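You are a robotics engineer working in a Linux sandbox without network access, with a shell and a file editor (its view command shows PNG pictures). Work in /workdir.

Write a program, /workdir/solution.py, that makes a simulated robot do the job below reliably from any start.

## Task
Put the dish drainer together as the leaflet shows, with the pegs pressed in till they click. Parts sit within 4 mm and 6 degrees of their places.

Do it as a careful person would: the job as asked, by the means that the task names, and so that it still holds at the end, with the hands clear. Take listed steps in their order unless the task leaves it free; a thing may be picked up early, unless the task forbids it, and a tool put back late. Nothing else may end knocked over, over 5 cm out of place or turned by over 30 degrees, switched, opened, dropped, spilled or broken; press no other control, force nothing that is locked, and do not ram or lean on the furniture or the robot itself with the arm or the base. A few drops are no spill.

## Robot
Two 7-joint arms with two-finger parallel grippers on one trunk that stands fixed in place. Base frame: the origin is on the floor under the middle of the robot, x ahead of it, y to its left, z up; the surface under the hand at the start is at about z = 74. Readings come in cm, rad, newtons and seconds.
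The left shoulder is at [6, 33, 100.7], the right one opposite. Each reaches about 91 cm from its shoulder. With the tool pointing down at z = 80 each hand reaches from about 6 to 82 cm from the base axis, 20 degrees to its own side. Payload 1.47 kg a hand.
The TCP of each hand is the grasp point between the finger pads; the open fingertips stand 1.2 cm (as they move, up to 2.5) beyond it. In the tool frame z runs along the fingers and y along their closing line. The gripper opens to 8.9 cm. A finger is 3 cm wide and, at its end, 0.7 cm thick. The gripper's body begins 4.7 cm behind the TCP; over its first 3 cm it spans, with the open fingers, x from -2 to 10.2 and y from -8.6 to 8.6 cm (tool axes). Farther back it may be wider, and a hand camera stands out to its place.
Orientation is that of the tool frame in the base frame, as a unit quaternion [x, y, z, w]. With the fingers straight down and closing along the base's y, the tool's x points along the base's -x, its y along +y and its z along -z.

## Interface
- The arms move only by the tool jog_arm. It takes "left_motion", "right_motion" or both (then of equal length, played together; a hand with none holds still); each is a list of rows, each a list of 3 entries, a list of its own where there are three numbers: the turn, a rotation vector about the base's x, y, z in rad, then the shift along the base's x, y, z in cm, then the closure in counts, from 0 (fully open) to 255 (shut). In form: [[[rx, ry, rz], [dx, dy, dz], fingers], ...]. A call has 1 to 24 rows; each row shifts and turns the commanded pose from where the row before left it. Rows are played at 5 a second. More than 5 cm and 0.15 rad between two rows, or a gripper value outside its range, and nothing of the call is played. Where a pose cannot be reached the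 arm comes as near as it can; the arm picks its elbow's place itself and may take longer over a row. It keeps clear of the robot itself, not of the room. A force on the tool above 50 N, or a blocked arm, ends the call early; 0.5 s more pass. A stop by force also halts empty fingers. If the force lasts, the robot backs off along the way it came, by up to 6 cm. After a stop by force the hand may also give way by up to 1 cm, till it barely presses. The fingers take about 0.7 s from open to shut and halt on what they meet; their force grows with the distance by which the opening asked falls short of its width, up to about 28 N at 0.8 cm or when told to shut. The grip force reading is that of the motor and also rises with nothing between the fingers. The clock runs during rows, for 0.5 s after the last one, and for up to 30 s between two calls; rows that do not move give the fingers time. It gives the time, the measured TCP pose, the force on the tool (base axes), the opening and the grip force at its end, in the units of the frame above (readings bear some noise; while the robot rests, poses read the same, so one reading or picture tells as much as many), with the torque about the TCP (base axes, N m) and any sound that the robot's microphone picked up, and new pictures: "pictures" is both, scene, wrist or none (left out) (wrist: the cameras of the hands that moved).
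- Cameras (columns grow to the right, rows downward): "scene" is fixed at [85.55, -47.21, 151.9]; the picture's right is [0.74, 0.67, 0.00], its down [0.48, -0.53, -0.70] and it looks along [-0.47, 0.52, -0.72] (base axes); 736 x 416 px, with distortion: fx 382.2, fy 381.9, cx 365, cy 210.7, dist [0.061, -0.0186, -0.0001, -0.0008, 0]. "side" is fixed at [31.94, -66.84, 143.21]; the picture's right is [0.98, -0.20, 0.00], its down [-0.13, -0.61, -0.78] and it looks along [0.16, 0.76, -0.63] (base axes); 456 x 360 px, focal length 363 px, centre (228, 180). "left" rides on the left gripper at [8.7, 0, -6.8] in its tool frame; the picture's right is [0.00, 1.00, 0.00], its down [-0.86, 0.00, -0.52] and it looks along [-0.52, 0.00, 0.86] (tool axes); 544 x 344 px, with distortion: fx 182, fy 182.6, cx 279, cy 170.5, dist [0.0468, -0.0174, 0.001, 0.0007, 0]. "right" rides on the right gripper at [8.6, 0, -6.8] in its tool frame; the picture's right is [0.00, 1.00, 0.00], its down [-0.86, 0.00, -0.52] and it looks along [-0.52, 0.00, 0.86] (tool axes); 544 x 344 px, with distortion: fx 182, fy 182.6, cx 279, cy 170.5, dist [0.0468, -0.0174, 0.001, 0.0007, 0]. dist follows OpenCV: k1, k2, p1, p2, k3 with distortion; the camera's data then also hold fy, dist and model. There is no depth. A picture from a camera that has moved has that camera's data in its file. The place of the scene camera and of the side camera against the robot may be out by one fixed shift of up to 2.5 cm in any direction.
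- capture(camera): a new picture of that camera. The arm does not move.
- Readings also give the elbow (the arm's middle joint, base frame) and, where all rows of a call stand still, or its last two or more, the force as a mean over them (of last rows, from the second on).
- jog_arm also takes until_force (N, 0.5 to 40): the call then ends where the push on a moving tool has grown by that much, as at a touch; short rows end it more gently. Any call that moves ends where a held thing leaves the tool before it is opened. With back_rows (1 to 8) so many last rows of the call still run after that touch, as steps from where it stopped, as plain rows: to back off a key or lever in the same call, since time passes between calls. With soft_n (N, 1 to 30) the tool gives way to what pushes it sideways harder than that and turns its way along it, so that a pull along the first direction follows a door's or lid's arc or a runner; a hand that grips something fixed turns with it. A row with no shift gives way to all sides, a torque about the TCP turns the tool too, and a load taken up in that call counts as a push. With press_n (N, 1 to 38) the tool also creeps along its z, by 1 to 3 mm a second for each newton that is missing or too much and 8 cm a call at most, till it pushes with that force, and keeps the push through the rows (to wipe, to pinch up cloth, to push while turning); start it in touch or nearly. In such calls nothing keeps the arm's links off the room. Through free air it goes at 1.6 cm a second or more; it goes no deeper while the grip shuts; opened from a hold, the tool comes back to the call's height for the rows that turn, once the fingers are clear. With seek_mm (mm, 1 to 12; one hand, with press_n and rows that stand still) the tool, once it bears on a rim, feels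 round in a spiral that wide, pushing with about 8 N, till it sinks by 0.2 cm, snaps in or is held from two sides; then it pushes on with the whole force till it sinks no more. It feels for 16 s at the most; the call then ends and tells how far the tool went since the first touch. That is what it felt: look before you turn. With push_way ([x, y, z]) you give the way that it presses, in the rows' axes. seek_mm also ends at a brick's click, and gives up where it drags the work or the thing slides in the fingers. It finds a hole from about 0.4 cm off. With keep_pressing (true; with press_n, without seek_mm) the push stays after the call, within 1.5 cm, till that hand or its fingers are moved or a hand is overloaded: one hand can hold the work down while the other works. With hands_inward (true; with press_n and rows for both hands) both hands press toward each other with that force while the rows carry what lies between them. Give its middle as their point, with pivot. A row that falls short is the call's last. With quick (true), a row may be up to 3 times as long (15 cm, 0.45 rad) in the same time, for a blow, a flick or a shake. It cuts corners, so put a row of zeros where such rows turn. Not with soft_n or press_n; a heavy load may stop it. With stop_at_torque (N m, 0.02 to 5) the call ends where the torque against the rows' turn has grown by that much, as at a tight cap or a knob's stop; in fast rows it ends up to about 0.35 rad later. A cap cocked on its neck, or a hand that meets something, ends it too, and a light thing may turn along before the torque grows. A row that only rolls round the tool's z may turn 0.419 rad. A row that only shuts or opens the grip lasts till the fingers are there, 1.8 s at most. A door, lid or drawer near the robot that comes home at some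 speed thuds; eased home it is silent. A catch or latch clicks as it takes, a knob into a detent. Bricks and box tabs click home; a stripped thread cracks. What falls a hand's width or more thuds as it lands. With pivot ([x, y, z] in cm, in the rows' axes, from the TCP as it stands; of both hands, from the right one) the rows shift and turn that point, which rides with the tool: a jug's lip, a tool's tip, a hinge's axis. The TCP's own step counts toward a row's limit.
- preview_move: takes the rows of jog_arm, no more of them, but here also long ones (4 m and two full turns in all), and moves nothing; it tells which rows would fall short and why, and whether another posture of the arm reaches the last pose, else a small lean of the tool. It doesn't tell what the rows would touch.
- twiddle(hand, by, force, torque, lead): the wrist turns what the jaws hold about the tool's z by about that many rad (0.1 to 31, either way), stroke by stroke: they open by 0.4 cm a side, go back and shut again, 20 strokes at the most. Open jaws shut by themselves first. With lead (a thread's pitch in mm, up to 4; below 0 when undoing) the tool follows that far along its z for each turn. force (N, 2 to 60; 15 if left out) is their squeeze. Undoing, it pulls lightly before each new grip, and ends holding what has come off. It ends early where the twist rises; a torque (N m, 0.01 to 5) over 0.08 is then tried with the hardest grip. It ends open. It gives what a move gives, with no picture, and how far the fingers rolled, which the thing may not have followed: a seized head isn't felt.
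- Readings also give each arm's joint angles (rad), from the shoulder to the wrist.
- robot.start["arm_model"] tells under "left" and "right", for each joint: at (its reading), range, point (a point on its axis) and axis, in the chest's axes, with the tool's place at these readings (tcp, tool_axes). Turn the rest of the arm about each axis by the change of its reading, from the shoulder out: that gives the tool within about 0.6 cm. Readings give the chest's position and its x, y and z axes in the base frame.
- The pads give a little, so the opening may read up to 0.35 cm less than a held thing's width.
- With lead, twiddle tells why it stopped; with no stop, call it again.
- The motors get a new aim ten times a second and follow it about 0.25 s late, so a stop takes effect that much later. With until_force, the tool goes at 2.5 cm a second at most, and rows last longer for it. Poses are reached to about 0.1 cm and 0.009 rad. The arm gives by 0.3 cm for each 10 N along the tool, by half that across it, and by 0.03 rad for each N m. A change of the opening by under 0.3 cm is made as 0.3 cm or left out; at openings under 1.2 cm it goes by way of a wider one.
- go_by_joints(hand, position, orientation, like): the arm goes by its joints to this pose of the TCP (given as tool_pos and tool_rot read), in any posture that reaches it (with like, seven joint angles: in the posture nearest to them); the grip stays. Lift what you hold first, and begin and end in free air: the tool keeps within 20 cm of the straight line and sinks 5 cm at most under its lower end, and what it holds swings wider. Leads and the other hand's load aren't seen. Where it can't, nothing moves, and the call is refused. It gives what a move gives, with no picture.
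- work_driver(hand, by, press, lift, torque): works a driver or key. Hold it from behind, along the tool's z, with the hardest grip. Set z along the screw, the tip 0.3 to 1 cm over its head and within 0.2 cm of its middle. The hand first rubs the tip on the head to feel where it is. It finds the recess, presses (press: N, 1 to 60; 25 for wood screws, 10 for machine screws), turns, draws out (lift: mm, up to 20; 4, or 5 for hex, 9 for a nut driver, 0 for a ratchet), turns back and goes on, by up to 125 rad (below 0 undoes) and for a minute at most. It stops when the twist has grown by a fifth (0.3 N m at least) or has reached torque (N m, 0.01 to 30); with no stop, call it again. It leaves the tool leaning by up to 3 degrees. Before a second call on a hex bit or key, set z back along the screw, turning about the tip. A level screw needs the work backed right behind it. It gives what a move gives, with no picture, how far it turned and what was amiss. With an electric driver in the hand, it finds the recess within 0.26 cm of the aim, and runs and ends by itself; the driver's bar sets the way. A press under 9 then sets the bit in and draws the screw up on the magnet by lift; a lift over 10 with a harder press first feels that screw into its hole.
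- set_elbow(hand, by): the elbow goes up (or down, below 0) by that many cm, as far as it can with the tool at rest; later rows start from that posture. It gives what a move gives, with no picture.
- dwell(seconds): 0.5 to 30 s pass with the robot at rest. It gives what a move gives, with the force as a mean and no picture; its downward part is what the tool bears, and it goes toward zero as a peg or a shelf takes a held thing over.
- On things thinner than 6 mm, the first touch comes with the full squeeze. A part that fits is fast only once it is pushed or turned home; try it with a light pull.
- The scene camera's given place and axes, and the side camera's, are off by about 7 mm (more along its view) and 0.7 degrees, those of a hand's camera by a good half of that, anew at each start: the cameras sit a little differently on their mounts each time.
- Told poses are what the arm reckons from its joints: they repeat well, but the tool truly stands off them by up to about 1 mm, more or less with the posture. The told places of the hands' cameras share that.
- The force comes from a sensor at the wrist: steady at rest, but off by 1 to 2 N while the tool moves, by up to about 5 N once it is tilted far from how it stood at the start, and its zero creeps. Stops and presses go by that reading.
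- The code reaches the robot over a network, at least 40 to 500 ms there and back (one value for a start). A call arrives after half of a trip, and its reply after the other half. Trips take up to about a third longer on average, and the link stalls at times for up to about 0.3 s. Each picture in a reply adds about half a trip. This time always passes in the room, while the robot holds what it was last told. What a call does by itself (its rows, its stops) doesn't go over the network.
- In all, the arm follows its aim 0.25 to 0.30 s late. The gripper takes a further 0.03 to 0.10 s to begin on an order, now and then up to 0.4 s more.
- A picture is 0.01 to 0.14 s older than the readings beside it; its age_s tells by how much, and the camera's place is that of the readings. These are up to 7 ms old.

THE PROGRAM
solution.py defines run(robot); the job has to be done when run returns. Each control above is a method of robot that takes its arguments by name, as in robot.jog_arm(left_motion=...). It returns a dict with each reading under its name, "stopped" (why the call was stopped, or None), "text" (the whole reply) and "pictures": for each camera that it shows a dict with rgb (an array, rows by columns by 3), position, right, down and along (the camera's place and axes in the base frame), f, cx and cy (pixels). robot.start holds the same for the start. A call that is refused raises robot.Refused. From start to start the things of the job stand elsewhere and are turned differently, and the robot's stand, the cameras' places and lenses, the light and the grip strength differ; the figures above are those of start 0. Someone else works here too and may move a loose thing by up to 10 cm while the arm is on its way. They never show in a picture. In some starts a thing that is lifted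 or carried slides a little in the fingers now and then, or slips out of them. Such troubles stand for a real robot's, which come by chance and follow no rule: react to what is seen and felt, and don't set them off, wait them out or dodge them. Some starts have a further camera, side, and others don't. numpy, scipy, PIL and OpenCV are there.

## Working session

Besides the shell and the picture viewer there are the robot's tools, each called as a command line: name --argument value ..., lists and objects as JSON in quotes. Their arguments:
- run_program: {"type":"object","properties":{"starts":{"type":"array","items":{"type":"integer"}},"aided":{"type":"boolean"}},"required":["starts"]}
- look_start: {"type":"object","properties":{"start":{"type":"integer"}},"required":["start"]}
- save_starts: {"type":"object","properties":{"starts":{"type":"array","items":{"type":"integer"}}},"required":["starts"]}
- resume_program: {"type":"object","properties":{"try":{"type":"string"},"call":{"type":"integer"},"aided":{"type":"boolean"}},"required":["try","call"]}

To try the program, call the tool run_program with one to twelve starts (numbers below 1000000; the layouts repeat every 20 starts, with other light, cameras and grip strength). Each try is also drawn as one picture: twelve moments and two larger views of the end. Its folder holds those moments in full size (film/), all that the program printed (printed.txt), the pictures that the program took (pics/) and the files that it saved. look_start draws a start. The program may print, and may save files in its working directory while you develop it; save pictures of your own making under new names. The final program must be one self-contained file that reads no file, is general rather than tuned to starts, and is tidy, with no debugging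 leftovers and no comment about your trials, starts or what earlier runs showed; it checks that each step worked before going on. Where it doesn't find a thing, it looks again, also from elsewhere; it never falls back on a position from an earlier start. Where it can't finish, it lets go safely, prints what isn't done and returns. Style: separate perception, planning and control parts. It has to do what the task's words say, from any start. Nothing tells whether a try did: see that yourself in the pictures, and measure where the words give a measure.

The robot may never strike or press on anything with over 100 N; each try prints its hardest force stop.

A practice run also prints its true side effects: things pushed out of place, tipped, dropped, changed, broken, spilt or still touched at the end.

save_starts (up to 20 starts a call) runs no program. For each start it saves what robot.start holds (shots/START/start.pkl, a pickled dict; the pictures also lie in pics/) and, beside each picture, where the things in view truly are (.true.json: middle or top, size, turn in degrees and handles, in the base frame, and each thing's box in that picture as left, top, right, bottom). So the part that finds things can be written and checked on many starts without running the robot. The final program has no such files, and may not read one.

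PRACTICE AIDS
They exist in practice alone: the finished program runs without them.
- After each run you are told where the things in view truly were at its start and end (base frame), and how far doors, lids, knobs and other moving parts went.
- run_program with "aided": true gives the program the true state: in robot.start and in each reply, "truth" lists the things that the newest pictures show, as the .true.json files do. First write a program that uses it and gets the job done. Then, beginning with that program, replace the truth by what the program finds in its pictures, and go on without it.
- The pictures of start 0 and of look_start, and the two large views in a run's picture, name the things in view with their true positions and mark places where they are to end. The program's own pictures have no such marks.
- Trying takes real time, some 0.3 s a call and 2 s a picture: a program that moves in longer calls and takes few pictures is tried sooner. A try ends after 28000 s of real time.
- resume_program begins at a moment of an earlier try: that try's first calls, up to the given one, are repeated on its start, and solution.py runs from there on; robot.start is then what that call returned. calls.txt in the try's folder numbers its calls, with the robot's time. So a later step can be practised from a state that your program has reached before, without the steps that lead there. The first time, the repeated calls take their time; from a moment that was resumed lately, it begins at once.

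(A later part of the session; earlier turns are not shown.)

```bash
cd /workdir; cat src/d_plan*
```

```text
# ======================================================================================== planning

FINGERS_DOWN = frame(np.diag([1.0, -1.0, -1.0]))
STRAIGHT_ELBOW = 0.8            # the elbow joint stays bent by more than this
WRIST_ROLL_LIMIT = 2.7
TRUNK_ROOM = 21.0               # in front of the trunk, the wrist stays beyond this x
VIEW_AIM = 13.0                 # what is looked at lies this many degrees above the picture's middle


def tool_down(azimuth, lean=0.0):
    """Fingers down with the camera on the side of `azimuth`; `lean` swings the fingertips to that side."""
    return turn("z", azimuth) @ turn("y", -lean) @ FINGERS_DOWN


def looking_at(target, distance, azimuth, off):
    """The tool pose whose camera sees the target above the fingers, from `off` degrees off the vertical."""
    camera = np.asarray(target, float) + distance * (turn("z", azimuth) @ turn("y", off))[:3, 2]
    tool = tool_down(azimuth, CAMERA_LEAN - VIEW_AIM - off)
    return shift(*(camera - tool[:3, :3] @ CAMERA_IN_TOOL)) @ tool


class Kinematics:
    """One arm's joints, for judging reach and for turning the wrist the way round that it can go."""

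    def __init__(self, start, hand):
        model = start["arm_model"][hand]
        chest = frame(np.array(start["chest axes"]).T, start["chest position"])
        self.home, self.limits = np.array(model["at"]), np.array(model["range"])
        self.points, self.axes = carry(chest, model["point"]), np.array(model["axis"]) @ chest[:3, :3].T
        self.axes /= norm(self.axes, axis=1)[:, None]
        self.tool = chest @ frame(np.array(model["tool_axes"]).T, model["tcp"])
        self.shoulder = self.points[0]
        self.side = math.copysign(1, self.shoulder[1])

    def forward(self, joints):
        """The tool's pose, and a point and the direction of each joint's axis."""
        matrix, origin, points, axes = np.eye(3), np.zeros(3), [], []
        for point, axis, angle in zip(self.points, self.axes, joints - self.home):
            points.append(matrix @ point + origin)
            axes.append(matrix @ axis)
            step = rotation(axes[-1] * angle)
            matrix, origin = step @ matrix, step @ (origin - points[-1]) + points[-1]
        return frame(matrix, origin) @ self.tool, np.array(points), np.array(axes)

    def figure(self, joints, opening):
        """Points on the hand and on the arm from the elbow on."""
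        return np.r_[carry(self.forward(joints)[0], hand_cloud(opening)[::7]), self.forearm(joints)]

    def forearm(self, joints):
        points = self.forward(joints)[1]
        middles = np.r_[np.linspace(points[3], points[5], 8), (points[5:6] + points[6:7]) / 2]
        return (middles[:, None] + 6 * np.r_[np.eye(3), -np.eye(3)]).reshape(-1, 3)

    def bearing(self, point):
        return math.degrees(math.atan2(point[1] - self.shoulder[1], point[0] - self.shoulder[0]))

    def upper_arm_upright(self, point):
        """Joint angles that hold the hand high, fingers down, in the direction of a point."""
        return np.array([math.radians(self.bearing(point)) * self.axes[0][2], 0, 0, 1.7, 0, math.pi - 1.7, 0])

    def solve(self, goal):
        """Joint angles for the goal with the elbow up, or None."""
        joints = self.upper_arm_upright(goal[:3, 3]) + (0, 0.2, 0, 0.1, 0, -0.3, 0)
        pose, _, axes = self.forward(joints)
        joints[6] = math.atan2(axes[6] @ np.cross(pose[:3, 0], goal[:3, 0]), pose[:3, 0] @ goal[:3, 0])
        free = [0, 1, 3, 4, 5, 6]
        for _ in range(25):
            pose, points, axes = self.forward(joints)
            error = np.r_[goal[:3, 3] - pose[:3, 3], 30 * rotvec(goal @ inv(pose))]
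            if norm(error) < 0.03:
                joints[6] = (joints[6] + math.pi) % (2 * math.pi) - math.pi
                return joints
            jacobian = np.c_[np.cross(axes, pose[:3, 3] - points), 30 * axes].T[:, free]
            step = np.linalg.solve(jacobian.T @ jacobian + np.eye(6), jacobian.T @ error)
            joints[free] += step / max(1, abs(step).max() / 0.4)
        return None

    def near_trunk(self, joints, leeway):
        x, y, _ = self.forward(joints)[1][5]
        return x < TRUNK_ROOM - 8 * leeway and y * self.side < abs(self.shoulder[1]) - 8

    def allows(self, joints, leeway=0.0):
        return (joints is not None and joints[3] > STRAIGHT_ELBOW - leeway and joints[5] > 0.15 - leeway and not self.near_trunk(joints, leeway)
                and np.all(joints > self.limits[:, 0] + 0.1) and np.all(joints < self.limits[:, 1] - 0.1))

    def reaches(self, goal):
        return self.allows(self.solve(goal))

    def strain(self, goal, terrain=None, leeway=0.0):
        """0 for a comfortable pose, more near the arm's limits; infinite beyond them, or if the forearm meets the terrain."""
        joints = self.solve(goal)
        if not self.allows(joints, leeway) or abs(joints[6]) > WRIST_ROLL_LIMIT + leeway or terrain and terrain.lift(np.eye(4), self.forearm(joints)):
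            return math.inf
        return 2 * max(0, 1.1 - joints[3]) + max(0, abs(joints[6]) - 1.8) + max(0, 0.4 - joints[5])

    def path(self, start, joints, goal):
        """Poses along the straight line to the goal, each within one row's reach of the one before."""
        target = self.solve(goal)
        if abs(joints[2]) > math.pi / 2:        # the same posture, by way of the shoulder's other solution
            joints = np.r_[joints[0] - math.copysign(math.pi, joints[0]), -joints[1], joints[2] - math.copysign(math.pi, joints[2]), joints[3:]]

        def attitude(t):
            if target is None:
                return rotation(t * rotvec(goal @ inv(start))) @ start[:3, :3]
            return rotation((1 - t) * slack) @ self.forward(joints + t * (target - joints))[0][:3, :3]

        slack = rotvec(start @ inv(self.forward(joints)[0]))
        probes = [attitude(t) for t in np.linspace(0, 1, 21)]
        sweep = 20 * max(norm(rotvec(b @ a.T)) for a, b in zip(probes, probes[1:]))
        count = max(1, math.ceil(sweep / 0.13), math.ceil(gap(start, goal) / 4))
        return [frame(attitude(t), start[:3, 3] + t * (goal[:3, 3] - start[:3, 3]))
                for t in np.linspace(0, 1, count + 1)[1:-1]] + [goal]


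def room_for(kind, pose, obstacles):
    """The least room beside a part that is let down to `pose`."""
    half = np.array(kind.size) / 2
    column = np.array([[(-half[0], -half[1], 0.3), (half[0], half[1], 30)]])
    return box_distance(carry(inv(pose), obstacles), column).min()


class Terrain:
    """A height map of the table and of what stands on it, widened by a margin, for moves through the air."""
    ORIGIN, SHAPE = np.array([-10.0, -110.0]), (140, 220)

    def __init__(self, world, but=(), margin=3):
        points = world.obstacles(but)
        heights = np.full(self.SHAPE, world.table + max(BOARD_TOP, world.unknown))
        if world.base is not None and world.unknown <= PARTS_HEIGHT:
            heights[self.cells(carry(world.base, grid(span(-16, 16, 0.5), span(-10.5, 10.5, 0.5), (0,))))] = world.table + BASE_RIM
        np.maximum.at(heights, self.cells(points), points[:, 2])
        self.heights = ndimage.maximum_filter(heights, size=2 * margin + 1)
        self.ceiling = world.table + PARTS_HEIGHT + 1.0

    def cells(self, points):
        return tuple(np.clip(np.rint(points[:, :2] - self.ORIGIN).astype(int), 0, np.array(self.SHAPE) - 1).T)

    def lift(self, tool, body, spare=1.5):
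        """How much higher the tool has to be for `body` (points in the tool frame) to pass over everything."""
        points = carry(tool, body)
        return max(0.0, (self.heights[self.cells(points)] + spare - points[:, 2]).max())

    def hover(self, tool, body):
        return raised(tool, self.lift(tool, body))

    def cruise(self, arm, tool, body):
        """The tool raised, as far as the arm reaches, till it would pass over any part, wherever that has been put."""
        low = self.hover(tool, body)
        for rise in np.arange(self.ceiling - carry(low, body)[:, 2].min(), 0, -2.0):
            if arm.reaches(raised(low, rise)):
                return raised(low, rise)
        return low


def hand_body(opening, kind=None, part_in_tool=None):
    """Points on the hand and on what it holds, in the tool frame."""
    body = np.concatenate([grid(*box.T) for box in gripper_boxes(opening)] + [WRIST_SWEEP])
    return body if kind is None else np.r_[body, carry(part_in_tool, kind.cloud[::3])]


def route(arm, terrain, start, joints, goal, body):
    """Poses that lead from start, straight up and then over the terrain, to above the goal."""
    level = [start] + arm.path(start, joints, goal)
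    far = abs(carry(start, body) - carry(goal, body))[:, :2].max() > 6
    heights = np.array([(terrain.cruise(arm, pose, body) if far else terrain.hover(pose, body))[2, 3] for pose in level])
    for k in range(1, len(level) - 1):
        if arm.reaches(raised(level[k], min(heights[:k].max(), heights[k + 1:].max()) - level[k][2, 3])):
            heights[k] = max(heights[k], min(heights[:k].max(), heights[k + 1:].max()))
    corners = [start] + [raised(pose, z - pose[2, 3]) for pose, z in zip(level, heights)]
    poses = []
    for a, b in zip(corners, corners[1:]):
        if gap(a, b) > 0.05 or angle_between(a, b) > 0.05:
            poses += straight(a, b)
    return poses


def straight(a, b, step=4.5):
    count = max(1, math.ceil(gap(a, b) / step), math.ceil(angle_between(a, b) / 8.2))
    swing = rotvec(b @ inv(a))
    return [frame(rotation(t * swing) @ a[:3, :3], a[:3, 3] + t * (b[:3, 3] - a[:3, 3]))
            for t in np.linspace(0, 1, count + 1)[1:]]


@dataclass
class Hold:
    """A way to hold a part."""
    tool_in_part: np.ndarray
    point: np.ndarray           # of the part, between the pads
    width: float                # of the part there
    cost: float
    fitting: bool               # the part can be put into its seat when it is held so
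    head_on: bool = False       # the hand comes and goes along its fingers, and not from above

    @property
    def release(self):
        """The opening that lets go."""
        return self.width + 1.2

    def way(self, pose):
        """Along which the open hand leaves the part at `pose`."""
        _, closing, fingers = (pose @ self.tool_in_part)[:3, :3].T
        return -fingers if self.head_on else unit(UP - closing[2] * closing)

    def pivot(self, kind):
        """The frame in the part about which it can turn between the pads: y along their closing line, x along a hoop's wire."""
        across, closing, _ = self.tool_in_part[:3, :3].T
        if kind in HOOPS:
            across = unit(np.cross(closing, np.cross(np.eye(3)[0 if self.point[2] == kind.hold[2] else 2], closing)))
        return frame(np.c_[across, closing, np.cross(across, closing)], self.point)


@dataclass
class Transfer:
    arm: Kinematics
    hold: Hold
    opening: float              # of the fingers on their way to the part
    target: np.ndarray          # where the part is to go, or to be handed over
    cost: float


LEANS = (0, 10, -10, 20, -20, 30, -30, 38, -38)
HOOP_ROLLS = {20: 0.0, -20: 0.0, 30: 0.6, -30: 0.6, 10: 0.6, -10: 0.6, 0: 1.2}    # a rolled hoop shows its legs to the camera
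MOST_LEEWAY = 0.2               # also granted once a part is in the hand, which is never quite as it was planned
TIP_ROOM = 0.16                 # kept under the fingertips till they feel their way down


def seat_holds(kind):
    """The ways to hold a part for fitting it, the cheapest first."""
    found = []
    rolls = HOOP_ROLLS if kind in HOOPS else {0: 0.0}
    for side, roll, lean, (rank, depth) in itertools.product(kind.turns if kind is PEG else (0, 180), rolls, LEANS, enumerate(kind.depths)):
        point, cost = np.array(kind.hold, float), 0.3 * rank + rolls[roll] + (lean / 20) ** 2
        if kind is SPOUT:       # a finger that leans outward has to keep off the base's rim
            point[0] += 1.5 * max(0, tool_down(side, lean)[0, 2])
            cost += 0.4 * (side == 0)
        tool = shift(*point) @ turn("x", roll) @ tool_down(side, lean) @ shift(z=depth - fingertip(kind.width))
        found.append(Hold(tool, point, kind.width, cost, fitting=True))
    return sorted(found, key=lambda hold: hold.cost)


def pinch_tool(level, lean, depth, width):
    """A tool pose that leans from the frame `level`, with its pads' deepest corner `depth` past that frame's origin.

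    Also gives how far that origin lies inside the pads.
    """
    sine, cosine = abs(math.sin(math.radians(lean))), math.cos(math.radians(lean))
    inward = min(1.5, depth / (2 * sine)) if lean else 1.5
    inside = (depth - inward * sine) / cosine
    return level @ turn("y", lean) @ shift(math.copysign(1.5 - inward, lean), 0, inside - fingertip(width)), inside


def any_holds(kind, down, tips_over_floor=lambda tool, width: math.inf):
    """The ways to get hold of a part anyhow, the fingers pointing more or less along `down`; the cheapest first."""
    found = []
    for point, axis, width in kind.pinches:
        closings = [axis]
        if kind.rod:
            square = unit(np.cross(axis, down + 1e-3))
            closings = [rotation(axis * math.radians(roll)) @ square for roll in (0, 18, -18, 36, -36)]
        for closing, sign in itertools.product(closings, (1, -1)):
            slope = math.degrees(math.asin(min(1, abs(closing @ down))))
            if slope > 40:
                continue
            fingers = unit(down - (down @ closing) * closing)
            level = frame(np.c_[np.cross(sign * closing, fingers), sign * closing, fingers], point)
            for lean, depth in itertools.product((0, 15, -15, 30, -30, 45, -45, 57, -57), (1.5, 0.7)):
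                lack = TIP_ROOM + 0.01 - tips_over_floor(pinch_tool(level, lean, depth, width)[0], width)
                if depth > 1 and lack > 0.8:
                    continue
                depth -= max(0, lack) / math.cos(math.radians(slope))
                if depth < (0.3 if abs(lean) > 30 or slope > 6 else -0.06 if lean else 0.1):       # a thin edge holds only in the pads' corners
                    continue
                tool, inside = pinch_tool(level, lean, depth, width)
                cost = (0.5 + (lean / 25) ** 2 + (slope / 20) ** 2 + max(0, 1 - inside) + (width in (WALL, SPOUT.size[0]))
                        + 0.1 * norm(np.cross(point - kind.middle, down)))
                found += [Hold(tool, point, width, cost + 0.1 * head_on, False, head_on) for head_on in ((False, True) if lean else (True,))]
    return sorted(found, key=lambda hold: hold.cost)


def room_on_way(points, tool, opening, way, length=12.0):
    """The least distance between the points and the hand, at `tool` and on the straight way there from `length` along `way`."""
    boxes, room = gripper_boxes(opening), 2.0
    local, step = carry(inv(tool), points[norm(points - carry(tool, (0, 0, -8)), axis=1) < 24]), way @ tool[:3, :3]
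    for along in np.arange(0, length + 0.1, 1.5):
< truncated lines 285-429 >
...ude, kind.cloud)
        resting = shift(*-points.mean(axis=0)[:2], -points[:, 2].min()) @ attitude
        return [spot @ turn("z", angle) @ resting for angle in range(0, 360, 45)]

    def aside(self, part, then):
        """A Transfer of the part to a free spot, after which the plan `then()` can be made; or None."""
        old, picks = part.pose, list(itertools.islice(self.any_picks(part), 16))
        for spot in self.free_spots(part.kind, [part]) if picks else ():
            moves = []
            for target in self.resting_poses(part.kind, old, spot):
                move = self.transfer(part, picks, [target])
                if move:
                    part.pose = move.target
                    follow = then()
                    part.pose = old
                    moves += [(move.cost + 2 * follow.cost, move)] if follow else []
            if moves:
                return min(moves, key=lambda entry: entry[0])[1]
        return None

    def make_way(self, part, seat):
        """For a part that can't go to its seat: (part to set aside, its Transfer), or None."""
        others = [other for other in self.world.parts if other.seat is None and not other.in_holder and other is not part]
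        plan = self.to_other_hand if part.astray else self.to_seat

        def first_pick(ignore=()):
            return next(self.any_picks(part, ignore), None)

        options = [(other, lambda: plan(part, seat)) for other in others if plan(part, seat, [other])]
        if not part.in_holder and not part.astray:
            options.append((part, lambda: plan(part, seat)))
            if not first_pick():
                options += [(other, first_pick) for other in others if first_pick([other])]
            elif not plan(part, seat, others):
                options.append((part, lambda: plan(part, seat, others)))
        for moved, then in options:
            move = self.aside(moved, then)
            if move:
                return moved, move
        return None

    def slots(self, kind):
        """The poses in which a hoop or the divider can be put back on its board."""
        return [pose for kinds, slot in self.world.empty_holders() if kind in kinds and kind is not PEG for pose in alike(kind, slot)]

    def dig_out(self, part):
        """If fitted parts keep the hands from a fallen one: (the one that was fitted last, its Transfer back to its board). Else None."""
        fitted = [other for other in self.world.seated() if other.kind not in (SPOUT, PEG)]
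        if next(self.any_picks(part), None) or not next(self.any_picks(part, fitted), None):
            return None
        for other in (other for other in reversed(fitted) if other.kind is fitted[-1].kind):
            move = (self.aside(other, lambda: self.to_seat(other, other.seat)) if other.kind is CUP
                    else self.transfer(other, self.picks(other, seat_holds(other.kind)), self.slots(other.kind)))
            if move:
                return other, move
        return None

    def clear_base(self, kind):
        """The next move that gets a fallen part out of the base while a part of another kind is due, or None."""
        for part in self.world.parts:
            if part.astray and part.kind is not kind and np.all(abs(carry(inv(self.world.base), part.centre)[:2]) < BASE_HALF):
                move = self.aside(part, lambda: next(self.any_picks(part), None))
                return (part, move) if move else self.dig_out(part)
        return None

    def fitting_holds(self, arm, kind, seat, ignore=()):
        """Some of the cheapest holds with which the arm can put a part into the seat."""
        obstacles, terrain = self.world.obstacles(ignore), Terrain(self.world, ignore)
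        targets, found = self.unblocked(kind, alike(kind, self.world.base @ seat), ignore), []
        for hold in seat_holds(kind):
            costs = (self.place(arm, terrain, obstacles, kind, target, hold) for target in targets)
            cost = next((cost for cost in costs if cost < math.inf), None)
            if cost is not None:
                found.append(replace(hold, cost=hold.cost + cost))
            if len(found) == 24:
                break
        return found

    def meeting(self, giver, given, kind, holds):
        """The Transfer by which the other arm takes a part out of the giver's hand with one of the holds, or None."""
        taker, terrain, moves = giver.other, Terrain(self.world), []
        for hold, room in itertools.islice(open_beside(given, kind, holds), 5):
            costs = [(giver.strain(pose @ given.tool_in_part) + cost, pose) for pose, cost in meeting_poses(terrain, giver, given, hold, kind)]
            for cost, pose in costs:
                tool = pose @ hold.tool_in_part
                cost += taker.strain(tool) + taker.strain(tool @ shift(z=-HAND_OVER_WAY)) + self.whim() if cost < math.inf else 0
                moves.append(Transfer(taker, hold, min(FULL_OPENING, hold.width + 2.4), pose, cost + hold.cost + max(0, 1.5 - room)))
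        return min((move for move in moves if move.cost < math.inf), key=lambda move: move.cost, default=None)

    def hand_over(self, giver, given, kind, fitting):
        """The meeting after which the taker can fit the part; else one after which the giver can take it back and fit it.

        `fitting` gives each arm's fitting holds.
        """
        move = self.meeting(giver, given, kind, fitting[giver.other])
        if move is None and fitting[giver]:
            sides = np.r_[np.eye(3), -np.eye(3)]
            holds = [hold for down in sides[sides @ given.tool_in_part[:3, 2] < 0.4] for hold in any_holds(kind, down) if hold.head_on and hold.cost < 4]
            holds = (hold for hold, _ in open_beside(given, kind, sorted(holds, key=lambda hold: hold.cost))
                     if next(open_beside(hold, kind, fitting[giver]), None))
            move = self.meeting(giver, given, kind, holds)
            return move and replace(move, cost=move.cost + 3)
        return move

    def to_other_hand(self, part, seat, ignore=()):
        """The best pick after which the part can get to its seat by way of the other hand, or None."""
        fitting = {arm: self.fitting_holds(arm, part.kind, seat, [part, *ignore]) for arm in self.arms.values()}
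        picks = list(itertools.islice(self.any_picks(part, ignore), 60)) if any(fitting.values()) else []
        picks.sort(key=lambda pick: pick.cost + 3 * (next(open_beside(pick.hold, part.kind, fitting[pick.arm.other]), None) is None))
        moves = (replace(pick, cost=pick.cost + meeting.cost) for pick in picks[:12]
                 for meeting in [self.hand_over(pick.arm, pick.hold, part.kind, fitting)] if meeting)
        return min(itertools.islice(moves, 4), key=lambda move: move.cost, default=None)

    def next_move(self, kind, seat):
        """The part to take up next for the seat, and its Transfer; that has a target only if the part is just set aside.

        Parts that have fallen come first. None if nothing helps.
        """
        parts = self.world.loose(kind)
        fallen, standing = [part for part in parts if part.astray], [part for part in parts if not part.astray]

        def onward(plan):
            return lambda part: (move := plan(part, seat)) and (part, replace(move, target=None))

        for group, plan in (([kind], self.clear_base), (fallen, onward(self.to_seat)), (fallen, onward(self.to_other_hand)), (fallen, self.dig_out),
                            (standing, onward(self.to_seat)), (parts, lambda part: self.make_way(part, seat)), (standing, onward(self.to_other_hand))):
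            moves = [move for move in map(plan, group) if move]
            if moves:
                return min(moves, key=lambda move: move[1].cost)
        return None

    def resting_place(self, arm):
        """A pose on a free spot where the arm can put its load down, or None."""
        pose = arm.pose @ arm.held
        slot = self.best_target(arm, self.slots(arm.load)) if arm.hold.fitting else None
        if slot is not None:
            return slot
        return self.best_target(arm, [target for spot in self.free_spots(arm.load) for target in self.resting_poses(arm.load, pose, spot)])

    def way_out(self, part, hold):
        """The shift by which a part in the fingers gets out from under other parts, so that it can be lifted."""
        others, obstacles = self.world.part_cloud([part]), cKDTree(self.world.obstacles([part]))
        points, tool = carry(part.pose, part.kind.cloud), part.pose @ hold.tool_in_part

        def covered(step):
            rise = (points + step)[:, None] + span(1, PARTS_HEIGHT, 0.4)[:, None] * UP
            return distances(others, rise.reshape(-1, 3)).min() < 0.4

        if not covered(np.zeros(3)):
            return np.zeros(3)
        steps = [length * unit(ray + rise * UP) for length in range(2, 14) for rise in (0.15, 0.4, 0.8) for ray in ring(1, 0, 24)]
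        for step in steps:
            touches = sum((obstacles.query(points + share * step)[0] < 0.3).sum() for share in span(1 / norm(step), 1, 0.5 / norm(step)))
            if not touches and not covered(step) and room_on_way(obstacles.data, tool, hold.width, unit(step), norm(step)) > 0.2:
                return step
        return np.zeros(3)


HAND_OVER_WAY = 13.0


def open_beside(given, kind, holds, least=0.5):
    """(hold, room) for those of the holds that a second hand can take while the first keeps the hold `given`."""
    giver = carry(given.tool_in_part, hand_cloud(given.release))
    for hold in holds:
        tool, opening = hold.tool_in_part, min(FULL_OPENING, hold.width + 2.4)
        if tool[:3, 2] @ given.tool_in_part[:3, 2] < 0.45:
            room = room_on_way(giver, tool, opening, -tool[:3, 2], 6)
            if room > least and (hold.fitting or room_on_way(kind.cloud, tool, opening, -tool[:3, 2], 6) > 0.4):
                yield hold, room


def meeting_poses(terrain, giver, given, taken, kind):
    """(pose, cost) for a part between the two hands, each pointing at it from its own side."""
    a, b = given.tool_in_part[:3, 2], taken.tool_in_part[:3, 2]
    across = unit(a - b)
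    down = unit(a + b + 1e-3 * np.cross(across, (0.5, 0.6, 0.7)))
    axes = np.c_[np.cross(across * giver.side, down), -across * giver.side, -down]
    middle = (given.point + taken.point) / 2
    body = np.r_[kind.cloud[::3], carry(given.tool_in_part, hand_body(given.width)), carry(taken.tool_in_part, hand_body(taken.width)),
                 carry(taken.tool_in_part @ shift(z=-HAND_OVER_WAY), WRIST_SWEEP)]
    for pitch, roll, yaw in itertools.product(range(-90, 91, 30) if a @ b < -0.8 else (0, -30, -60), (0, 25, -25), (0, 25, -25)):
        pose = shift(46, 0, terrain.ceiling + 3) @ turn("z", yaw) @ turn("x", roll) @ turn("y", pitch) @ frame(axes.T) @ shift(*-middle)
        yield terrain.hover(pose, body), (abs(roll) + abs(yaw)) / 80 + abs(pitch) / 200


def viewpoint(arm, terrain, body, target, distance, side, slant):
    """A reachable tool pose from which the camera sees the target from about that side, or None."""
    for off in (slant, slant - 12, slant + 12, slant - 24, slant - 36, slant - 48):
        for extra in (0, 3, 6, 10):
            tool = looking_at(target, distance + extra, arm.bearing(target) + side, off)
            if terrain.lift(tool, body) == 0:
                if arm.strain(tool) < 0.8:
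                    return tool
                break
    return None


def viewpoints(arm, terrain, body, targets, distance, count, slants, sides=range(-135, 136, 15)):
    """Up to `count` viewpoints on well spread sides; they take turns at the targets and the slants."""
    sides = [side for side in sides if viewpoint(arm, terrain, body, targets[0], distance, side, slants[0]) is not None]
    picks = sorted(set(np.rint(np.linspace(0, len(sides) - 1, count)).astype(int))) if sides else []
    poses = [viewpoint(arm, terrain, body, targets[n % len(targets)], distance, sides[k], slants[n % len(slants)])
             for n, k in enumerate(picks)]
    return [pose for pose in poses if pose is not None]


def view_of_base(arm, terrain, body, base, tool):
    """A pose, turned like `tool` and as near the base's best view as the arm gets, from which to measure the base."""
    sight = (tool @ turn("y", VIEW_AIM - CAMERA_LEAN))[:3, 2]
    best = carry(base, (0, 0, BASE_RIM)) - 23 * sight - carry(tool, CAMERA_IN_TOOL)
    for share in (0.7, 0.4, 0):
        pose = terrain.hover(shift(*(share * best[:2]), max(best[2], 3)) @ tool, body)
        if arm.strain(pose) < math.inf:
            return pose
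    return terrain.hover(tool, body)


def showing_height(kind):
    """How high over its seat a part is held to be measured; a low hoop has to show above the tall ones."""
    return 8.0 if kind is LOW_HOOP else kind.entry + 1.5


def taking_views(taker, giver, terrain, pose, hold):
    """Poses from which the taker looks at the part at `pose` in the giver's hand; the last is where it sets out to take it."""
    busy = np.r_[giver.figure(giver.joints, giver.opening), carry(pose, giver.load.cloud)]
    tool = pose @ hold.tool_in_part
    swung = [tool @ turn(axis, angle) @ shift(z=-HAND_OVER_WAY) for axis, angle in (("x", 28), ("y", 20), ("x", -28), ("y", -20))]
    usable = [view for view in swung if taker.strain(view) < 2 and terrain.lift(view, taker.body) == 0
              and room_on_way(busy, view, FULL_OPENING, UP, 0) >= 2]
    return usable[:3] + [tool @ shift(z=-HAND_OVER_WAY)]


def watching(watcher, terrain, worker, point):
    """A pose from which the watcher sees what the worker holds at `point` along the closing line, clear of the worker; or None."""
    busy, body = worker.figure(worker.joints, worker.opening), watcher.body
    closing, options = worker.pose[:3, 1], []
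    for azimuth, off, distance in itertools.product(range(0, 360, 20), (55, 40, -40, -55), (27, 33)):
        tool = looking_at(point, distance, azimuth, off)
        squareness = abs(unit(carry(tool, CAMERA_IN_TOOL) - point) @ closing)
        if squareness > 0.35 and terrain.lift(tool, body) == 0:
            options.append((watcher.strain(tool) + 3 * (1 - squareness) + distance / 15, tool))
    for cost, tool in sorted(options, key=lambda option: option[0]):
        if cost == math.inf:
            break
        way = [watcher.solve(pose) for pose in watcher.path(watcher.pose, watcher.joints, tool)[::-2]]
        if all(joints is None or distances(watcher.figure(joints, watcher.opening), busy).min() > 6 for joints in way):
            return tool
    return None


def gripped(hold, seen):
    """The hold as it is once the pads have centred the part, seen at `seen` in the tool frame, and turned it square to themselves."""
    planned = inv(hold.tool_in_part)
    matrix = rotation((0, rotvec(seen @ inv(planned))[1], 0)) @ planned[:3, :3]
    return replace(hold, tool_in_part=inv(frame(matrix, carry(seen, hold.point) * (1, 0, 1) - matrix @ hold.point)))
```

```bash
cd /workdir; sed -n 280,432p src/d_plan.py
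```

```text
def room_on_way(points, tool, opening, way, length=12.0):
    """The least distance between the points and the hand, at `tool` and on the straight way there from `length` along `way`."""
    boxes, room = gripper_boxes(opening), 2.0
    local, step = carry(inv(tool), points[norm(points - carry(tool, (0, 0, -8)), axis=1) < 24]), way @ tool[:3, :3]
    for along in np.arange(0, length + 0.1, 1.5):
        near = local - along * step
        near = near[np.all((near > (-8.5, -11, -34)) & (near < (13, 11, 4.5)), axis=1)]
        room = min(room, box_distance(near, boxes).min(initial=room))
    return room


def between_pads(points, tool, width):
    """True if any of the points would be caught between the fingers."""
    return box_distance(carry(inv(tool), points), np.array([[(-1.5, -width / 2, -2), (1.5, width / 2, fingertip(width))]])).min() == 0


@functools.cache
def underside(opening):
    """The points of the hand that can come nearest to the table."""
    boxes = gripper_boxes(opening)
    return np.concatenate([grid(span(*x, 0.5), y, z) for x, y, z in boxes[[0, 1, 8, 9, -1]].transpose(0, 2, 1)])


def over_floor(world, tool, opening):
    """The least height of the hand over the surfaces under it."""
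    points = carry(tool, underside(opening))
    return (points[:, 2] - world.floor(points, 0.4)).min()


def clearance(world, obstacles, tool, opening, way=UP):
    """The least room that the hand has at `tool` and on its way there."""
    return min(over_floor(world, tool, opening) + 0.3, room_on_way(obstacles, tool, opening, way))


def alike(kind, pose):
    """The poses in which a part looks as it does in this one."""
    return [pose @ turn("z", angle) for angle in kind.turns]


class Planner:
    """Chooses hands, holds and places for the parts."""

    def __init__(self, world, arms):
        self.world, self.arms = world, arms
        self.setbacks, self.random = 0, np.random.default_rng(0)

    def whim(self):
        """A random cost that grows with each setback, so that a plan that has failed isn't just repeated."""
        return self.setbacks * self.random.random()

    @property
    def leeway(self):
        """By how much the margins to the joints' limits (in rad) and to other things (in cm) are cut; it grows with the setbacks."""
        return min(0.1 * self.setbacks, MOST_LEEWAY)

    def strain(self, arm, terrain, kind, pose, hold, leeway):
        tool = pose @ hold.tool_in_part
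        low = arm.strain(tool, terrain, leeway)
        if low == math.inf:
            return low
        return low + arm.strain(terrain.hover(tool, hand_body(hold.width, kind, inv(hold.tool_in_part))), None, leeway)

    def holds_on(self, part):
        """The ways to get hold of a part as it lies."""
        return any_holds(part.kind, -UP @ part.pose[:3, :3],
                         lambda tool, width: min(over_floor(self.world, part.pose @ tool, width + spare) for spare in (0, 1.4)))

    def picks(self, part, holds, ignore=()):
        """The Transfers, still without a target, that can take the part up, in the order of the holds."""
        obstacles, terrain = self.world.obstacles([part, *ignore]), Terrain(self.world, [part, *ignore])
        arms = [arm for arm in self.arms.values() if norm(part.pose[:2, 3] - arm.shoulder[:2]) < 85]
        own = carry(part.pose, part.kind.cloud)
        for hold in holds:
            tool, way, least = part.pose @ hold.tool_in_part, hold.way(part.pose), 0.25 - self.leeway if part.astray else 0.45 - 2 * self.leeway
            if (over_floor(self.world, tool, hold.width) < TIP_ROOM - 0.01 or room_on_way(obstacles, tool, hold.width, way, 0) < least
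                    or between_pads(obstacles, tool, hold.width)):
                continue
            for spare in (1.3, 0.9) if hold.width == WALL else (2.4, 1.4, 0.9):
                opening = min(FULL_OPENING, hold.width + spare)
                room = clearance(self.world, obstacles, tool, opening, way)
                if room >= least and (hold.fitting or room_on_way(own, tool, opening, way) > 0.25):
                    for arm in arms:
                        cost = self.strain(arm, terrain, part.kind, part.pose, hold, self.leeway) + 0.3 * (arm.shoulder[1] * part.pose[1, 3] < 0)
                        if cost < math.inf:
                            yield Transfer(arm, hold, opening, None, hold.cost + cost + max(0, 1 - room) + (spare < 1) + self.whim())
                    break

    def place(self, arm, terrain, obstacles, kind, target, hold, leeway=0.0):
        tool = target @ hold.tool_in_part
        room = min(clearance(self.world, obstacles, tool, hold.release, hold.way(target)),
                   clearance(self.world, obstacles, tool, hold.width))
        return self.strain(arm, terrain, kind, target, hold, leeway) + max(0, 0.8 - room) if room >= 0.3 - leeway else math.inf

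    def unblocked(self, kind, targets, ignore=()):
        """The targets that no loose part is in the way of."""
        loose = self.world.part_cloud([*self.world.seated(), *ignore])
        return [target for target in targets if room_for(kind, target, loose) > 0.8]

    def best_target(self, arm, targets):
        """Of some poses, the one that the arm can best bring its load to as it holds it now, or None."""
        obstacles, terrain = self.world.obstacles(), Terrain(self.world)
        targets = self.unblocked(arm.load, targets)
        costs = [self.place(arm, terrain, obstacles, arm.load, target, arm.hold, MOST_LEEWAY) for target in targets]
        return targets[np.argmin(costs)] if min(costs, default=math.inf) < math.inf else None

    def transfer(self, part, picks, targets, ignore=()):
        """The best of the picks that brings the part to one of the target poses, or None."""
        obstacles, terrain = self.world.obstacles([part, *ignore]), Terrain(self.world, [part, *ignore])
        targets, best = self.unblocked(part.kind, targets, [part, *ignore]), Transfer(None, None, 0, None, math.inf)
        for pick in picks if targets else ():
            if pick.hold.cost >= best.cost:
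                break
            for target in targets if pick.cost < best.cost else ():
                cost = pick.cost + self.place(pick.arm, terrain, obstacles, part.kind, target, pick.hold)
                if cost < best.cost:
                    best = replace(pick, target=target, cost=cost)
        return best if best.arm else None

    def to_seat(self, part, seat, ignore=()):
        picks = self.picks(part, seat_holds(part.kind), ignore)
        return self.transfer(part, picks, alike(part.kind, self.world.base @ seat), ignore)

    def free_spots(self, kind, but=()):
        """Poses on the cup board where a part would stand free, the roomiest first."""
        world = self.world
        obstacles = np.r_[world.obstacles(but), carry(world.base @ STEPS[0][1], box_skin((-3, 9), (-7, 7), (0, 9), 1.5))]
        obstacles = obstacles[obstacles[:, 2] > world.table + BOARD_TOP + 0.3]
        reach = norm(kind.size[:2]) / 2
        spots = []
        for x, y in grid(span(-BOARD_HALF[0] + reach, BOARD_HALF[0] - reach, 2), span(-BOARD_HALF[1] + reach, BOARD_HALF[1] - reach, 2)):
            pose = world.cup_board @ shift(x, y, BOARD_TOP)
            spots.append((norm(obstacles[:, :2] - pose[:2, 3], axis=1).min() - reach, pose))
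        chosen = []
        for room, pose in sorted(spots, key=lambda spot: -spot[0]):
            if room > 1.0 and all(gap(pose, other) > 4.5 for other in chosen):
                chosen.append(pose)
        return chosen[:6]

    def any_picks(self, part, ignore=()):
        holds = sorted(self.holds_on(part) + (seat_holds(part.kind) if tilt_of(part.pose) < 30 else []), key=lambda hold: hold.cost)
        return self.picks(part, holds, ignore)

    def level_pick(self, part):
        """A Transfer whose fingers close level on a fitted part, and so get in between its neighbours; or None."""
        return next(self.picks(part, [hold for hold in seat_holds(part.kind) if abs(hold.tool_in_part[2, 1]) < 0.01]), None)

    def resting_poses(self, kind, pose, spot):
        """Poses on a free spot for a part that is in `pose` now: upright if it nearly is, else in the same attitude."""
        attitude = np.eye(4) if kind in (CUP, SPOUT) and tilt_of(pose) < 30 else frame(pose[:3, :3])
        points = carry(attitude, kind.cloud)
        resting = shift(*-points.mean(axis=0)[:2], -points[:, 2].min()) @ attitude
        return [spot @ turn("z", angle) @ resting for angle in range(0, 360, 45)]
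```

```bash
cd /workdir; cat dev/gen.py dev/cover.py dev/truthworld.py; cat runs/041_start51/printed.txt | cut -c1-250 | head -40
```

```text
import glob,json,pickle,time,sys
exec(''.join(open('/workdir/'+f).read() for f in ['src/a_geom.py','src/b_kit.py','src/d_plan.py','dev/truthworld.py']))
np.set_printoptions(precision=1,suppress=True,linewidth=200)
st=pickle.load(open('/workdir/shots/1/start.pkl','rb'))
def rect(p,h): return ((float(p[0,3]),float(p[1,3])),(2.*h[0],2.*h[1]),yaw_of(p))
def hit(a,b): return cv2.rotatedRectangleIntersection(a,b)[0]!=0
def layout(seed,far=False):
    r=np.random.default_rng(seed); U=r.uniform
    x,y=U(56,62) if far else U(40,62),U(-11,12)
    while True:
        w=World(unknown=0); w.base=upright(x+U(-3,2),y+U(-2,2),74,U(-180,180))
        w.hoop_board=upright(x+U(-2,4),y+U(31,39),74,U(-12,12)); w.cup_board=upright(x+U(-2,3),y-U(31,39),74,U(-7,7))
        w.leaflet=upright(x+U(18,22),y+U(-7,2),74,U(-7,7))
        b=rect(w.base,(16.5,11))
        if not any(hit(b,q) for q in (rect(w.hoop_board,BOARD_HALF),rect(w.cup_board,BOARD_HALF),rect(w.leaflet@shift(10),(10,21)))): break
    for k,s in zip(r.permutation([0,0,0,0,1,1]),HOOP_SLOTS): w.parts.append(Part(HOOPS[k],w.hoop_board@s,in_holder=True))
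    w.parts+=[Part(PEG,w.cup_board@s,in_holder=True) for s in PEG_HOLDERS]+[Part(DIVIDER,w.cup_board@DIVIDER_SLOT,in_holder=True)]
    for k in (CUP,SPOUT):
        while True:
            p=w.cup_board@upright(U(-16,17),U(-13,15),0,U(-180,180)); p[2,3]=w.floor(carry(p,k.cloud)).max()
            if room_for(k,p,w.obstacles())>0.6 and not hit(rect(p,np.array(k.size)/2),b) and p[2,3]<75 : break
        w.parts.append(Part(k,p))
    return w
def real(s):
    w=world_from([t for f in glob.glob(f'/workdir/shots/{s}/pics/*.true.json') for t in json.load(open(f))['things']]); w.unknown=0
    for p in w.parts: p.in_holder=p.kind not in (CUP,SPOUT)
    if w.cup_board is None: w.cup_board=[p for p in w.parts if p.kind is DIVIDER][0].pose@inv(DIVIDER_SLOT@turn('z',180))
    if s==1: w.leaflet=upright(79,0,74,0); w.hoop_board=upright(64.4,34.6,74,0)
    return w
def planner(w):
    a={h:Kinematics(st,h) for h in('left','right')}; a['left'].other=a['right']; a['right'].other=a['left']; return Planner(w,a)
def simulate(w):
    P=planner(w); out=[]; t0=time.time()
    for kind,seat in STEPS:
        if not w.loose(kind): out.append('--'); continue
        for k in range(4):
            part,g=P.next_move(kind,seat) or (w.loose(kind)[0],None); direct=g is None or g.target is None
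            if direct: break
            out.append(f'[aside {part.kind.name} {'l' if g.arm.shoulder[1]>0 else 'r'} w{g.hold.width} l{180-tilt_of(g.hold.tool_in_part):.0f}]'); part.pose=g.target
        if g is None or not direct: out.append(kind.name+':NONE')
        elif g.cost>1.9: out.append(f"{kind.name[:3]}:{'l' if g.arm.shoulder[1]>0 else 'r'}{180-tilt_of(g.hold.tool_in_part):.0f}/w{g.hold.width}/{g.cost:.1f}{'' if g.hold.fitting else 'H'}")
        part.seat=seat; w.move_base(w.base)
    return ' '.join(out)+f' {time.time()-t0:.0f}s'
if __name__=='__main__':
    for a in sys.argv[1:]:
        w=real(int(a[1:])) if a[0]=='r' else layout(int(a[1:]),a[0]=='f')
        print(a,w.base[:2,3],round(yaw_of(w.base)),simulate(w),flush=True)
from gen import *
import collections
ATT={SPOUT:dict(side=turn('x',90),top=turn('x',180),back=turn('y',-90)),CUP:dict(wide=turn('x',90),narrow=turn('y',90),top=turn('x',180)),DIVIDER:dict(flat=turn('x',90)),PEG:dict(flat=turn('x',91.8)),TALL_HOOP:dict(flat=turn('x',90)),LOW_HOOP:dict(flat=turn('x',90))}
def case(seed,kind,att):
    r=np.random.default_rng(seed); w=layout(seed); idx=[i for i,(k,_) in enumerate(STEPS) if k is kind]; n=r.choice(idx)
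    for k,seat in STEPS[:n]:
        p=w.loose(k)[0]; p.seat=seat; p.in_holder=False
    w.move_base(w.base); p=w.loose(kind)[0]; home=p.centre; w.parts.remove(p)
    for _ in range(2000):
        t=r.uniform(0,1)**1.5; c=home*(1-t)+w.base[:3,3]*t+r.normal(size=3)*5
        pose=upright(*c[:2],0,r.uniform(0,360))@ATT[kind][att]@shift(*-kind.middle); pts=carry(pose,kind.cloud); fl=w.floor(pts)
        if fl.max()-fl.min()>.1 or c[0]<30: continue
        pose=raised(pose,(fl-pts[:,2]).max()); pts=carry(pose,kind.cloud); ob=w.obstacles()
        inside=np.all(abs(carry(inv(pose),ob)-kind.middle)<np.array(kind.size)/2,axis=1).any() and kind not in HOOPS
        if distances(pts,ob).min()>.3 and not inside: break
    part=Part(kind,pose); w.parts.append(part); P=planner(w); out=[]; t0=time.time()
    for _ in range(30):
        if not any(q.astray for q in w.parts): return 'ok',out,time.time()-t0
        k,seat=w.open_steps()[0]; m=P.next_move(k,seat)
        if m is None: break
        q,g=m
        if g.target is None:
            q.seat=seat; q.in_holder=False; w.move_base(w.base)
            if q is part: out.append(f"w{g.hold.width}/l{180-tilt_of(pose@g.hold.tool_in_part):.0f}/c{g.cost:.0f}")
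        else: out.append('-'+q.kind.name[:3]); q.pose=g.target; q.seat=None; q.in_holder=any(gap(g.target,s)<.1 for s in P.slots(q.kind))
    where='base' if np.all(abs(carry(inv(w.base),part.centre)[:2])<BASE_HALF) else 'board' if w.floor(part.centre[None])[0]>74.1 else 'table'
    return 'FAIL',out+[where,part.centre.round(),'pick' if next(P.any_picks(part),None) else 'nopick'],time.time()-t0
if __name__=='__main__':
  for kind in ATT:
    for att in ATT[kind]:
        if len(sys.argv)>2 and not any(a in kind.name+att for a in sys.argv[2:]): continue
        res=[(s,*case(s,kind,att)) for s in range(200,200+int(sys.argv[1]))]
        print(kind.name,att,sum(r[1]=='ok' for r in res),'/',len(res),f"{max(r[3] for r in res):.0f}s",' '.join(''.join(r[2]) for r in res if r[1]=='ok'),flush=True)
        for r in res:
            if r[1]!='ok': print('    ',r[0],*r[2],flush=True)
KN={'tall hoop':(TALL_HOOP,90),'low hoop':(LOW_HOOP,90),'cutlery cup':(CUP,90),'cup divider':(DIVIDER,0),'drain spout':(SPOUT,0),'glass peg':(PEG,0)}
def true_pose(t):
    k,dy=KN[t['name']]; c=t['centre']; return upright(c[0],c[1],c[2]-k.size[2]/2,t['yaw']+dy)
def world_from(things):
    w=World(); seen=set()
    for t in things:
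        c=t.get('centre'); key=(t['name'],tuple(c or ()))
        if key in seen: continue
        seen.add(key)
        if t['name']=='drainer base': w.base=upright(c[0],c[1],74,t['yaw'])
        if t['name']=='hoop board': w.hoop_board=upright(c[0],c[1],74,t['yaw']+90)
        if t['name']=='cutlery cup board': w.cup_board=upright(c[0],c[1],74,t['yaw']+90)
        if t['name']=='leaflet': w.leaflet=upright(c[0],c[1],74,t['yaw']+90)@shift(-9.65)
        if t['name'] in KN: w.parts.append(Part(KN[t['name']][0],true_pose(t)))
    return w
Searching, as the tall hoop slipped out of the fingers.
Searching, as the cup slipped out of the fingers.
Looking again, as the cup can't be brought to its place.
Looking again, as the cup can't be brought to its place.
Looking again, as the cup can't be brought to its place.
Looking again, as the cup can't be brought to its place.
Looking again, as the cup can't be brought to its place.
Looking again, as the cup can't be brought to its place.
Looking again, as the cup can't be brought to its place.
Looking again, as the cup can't be brought to its place.
Not fitted: cup, divider, peg, peg, peg
```

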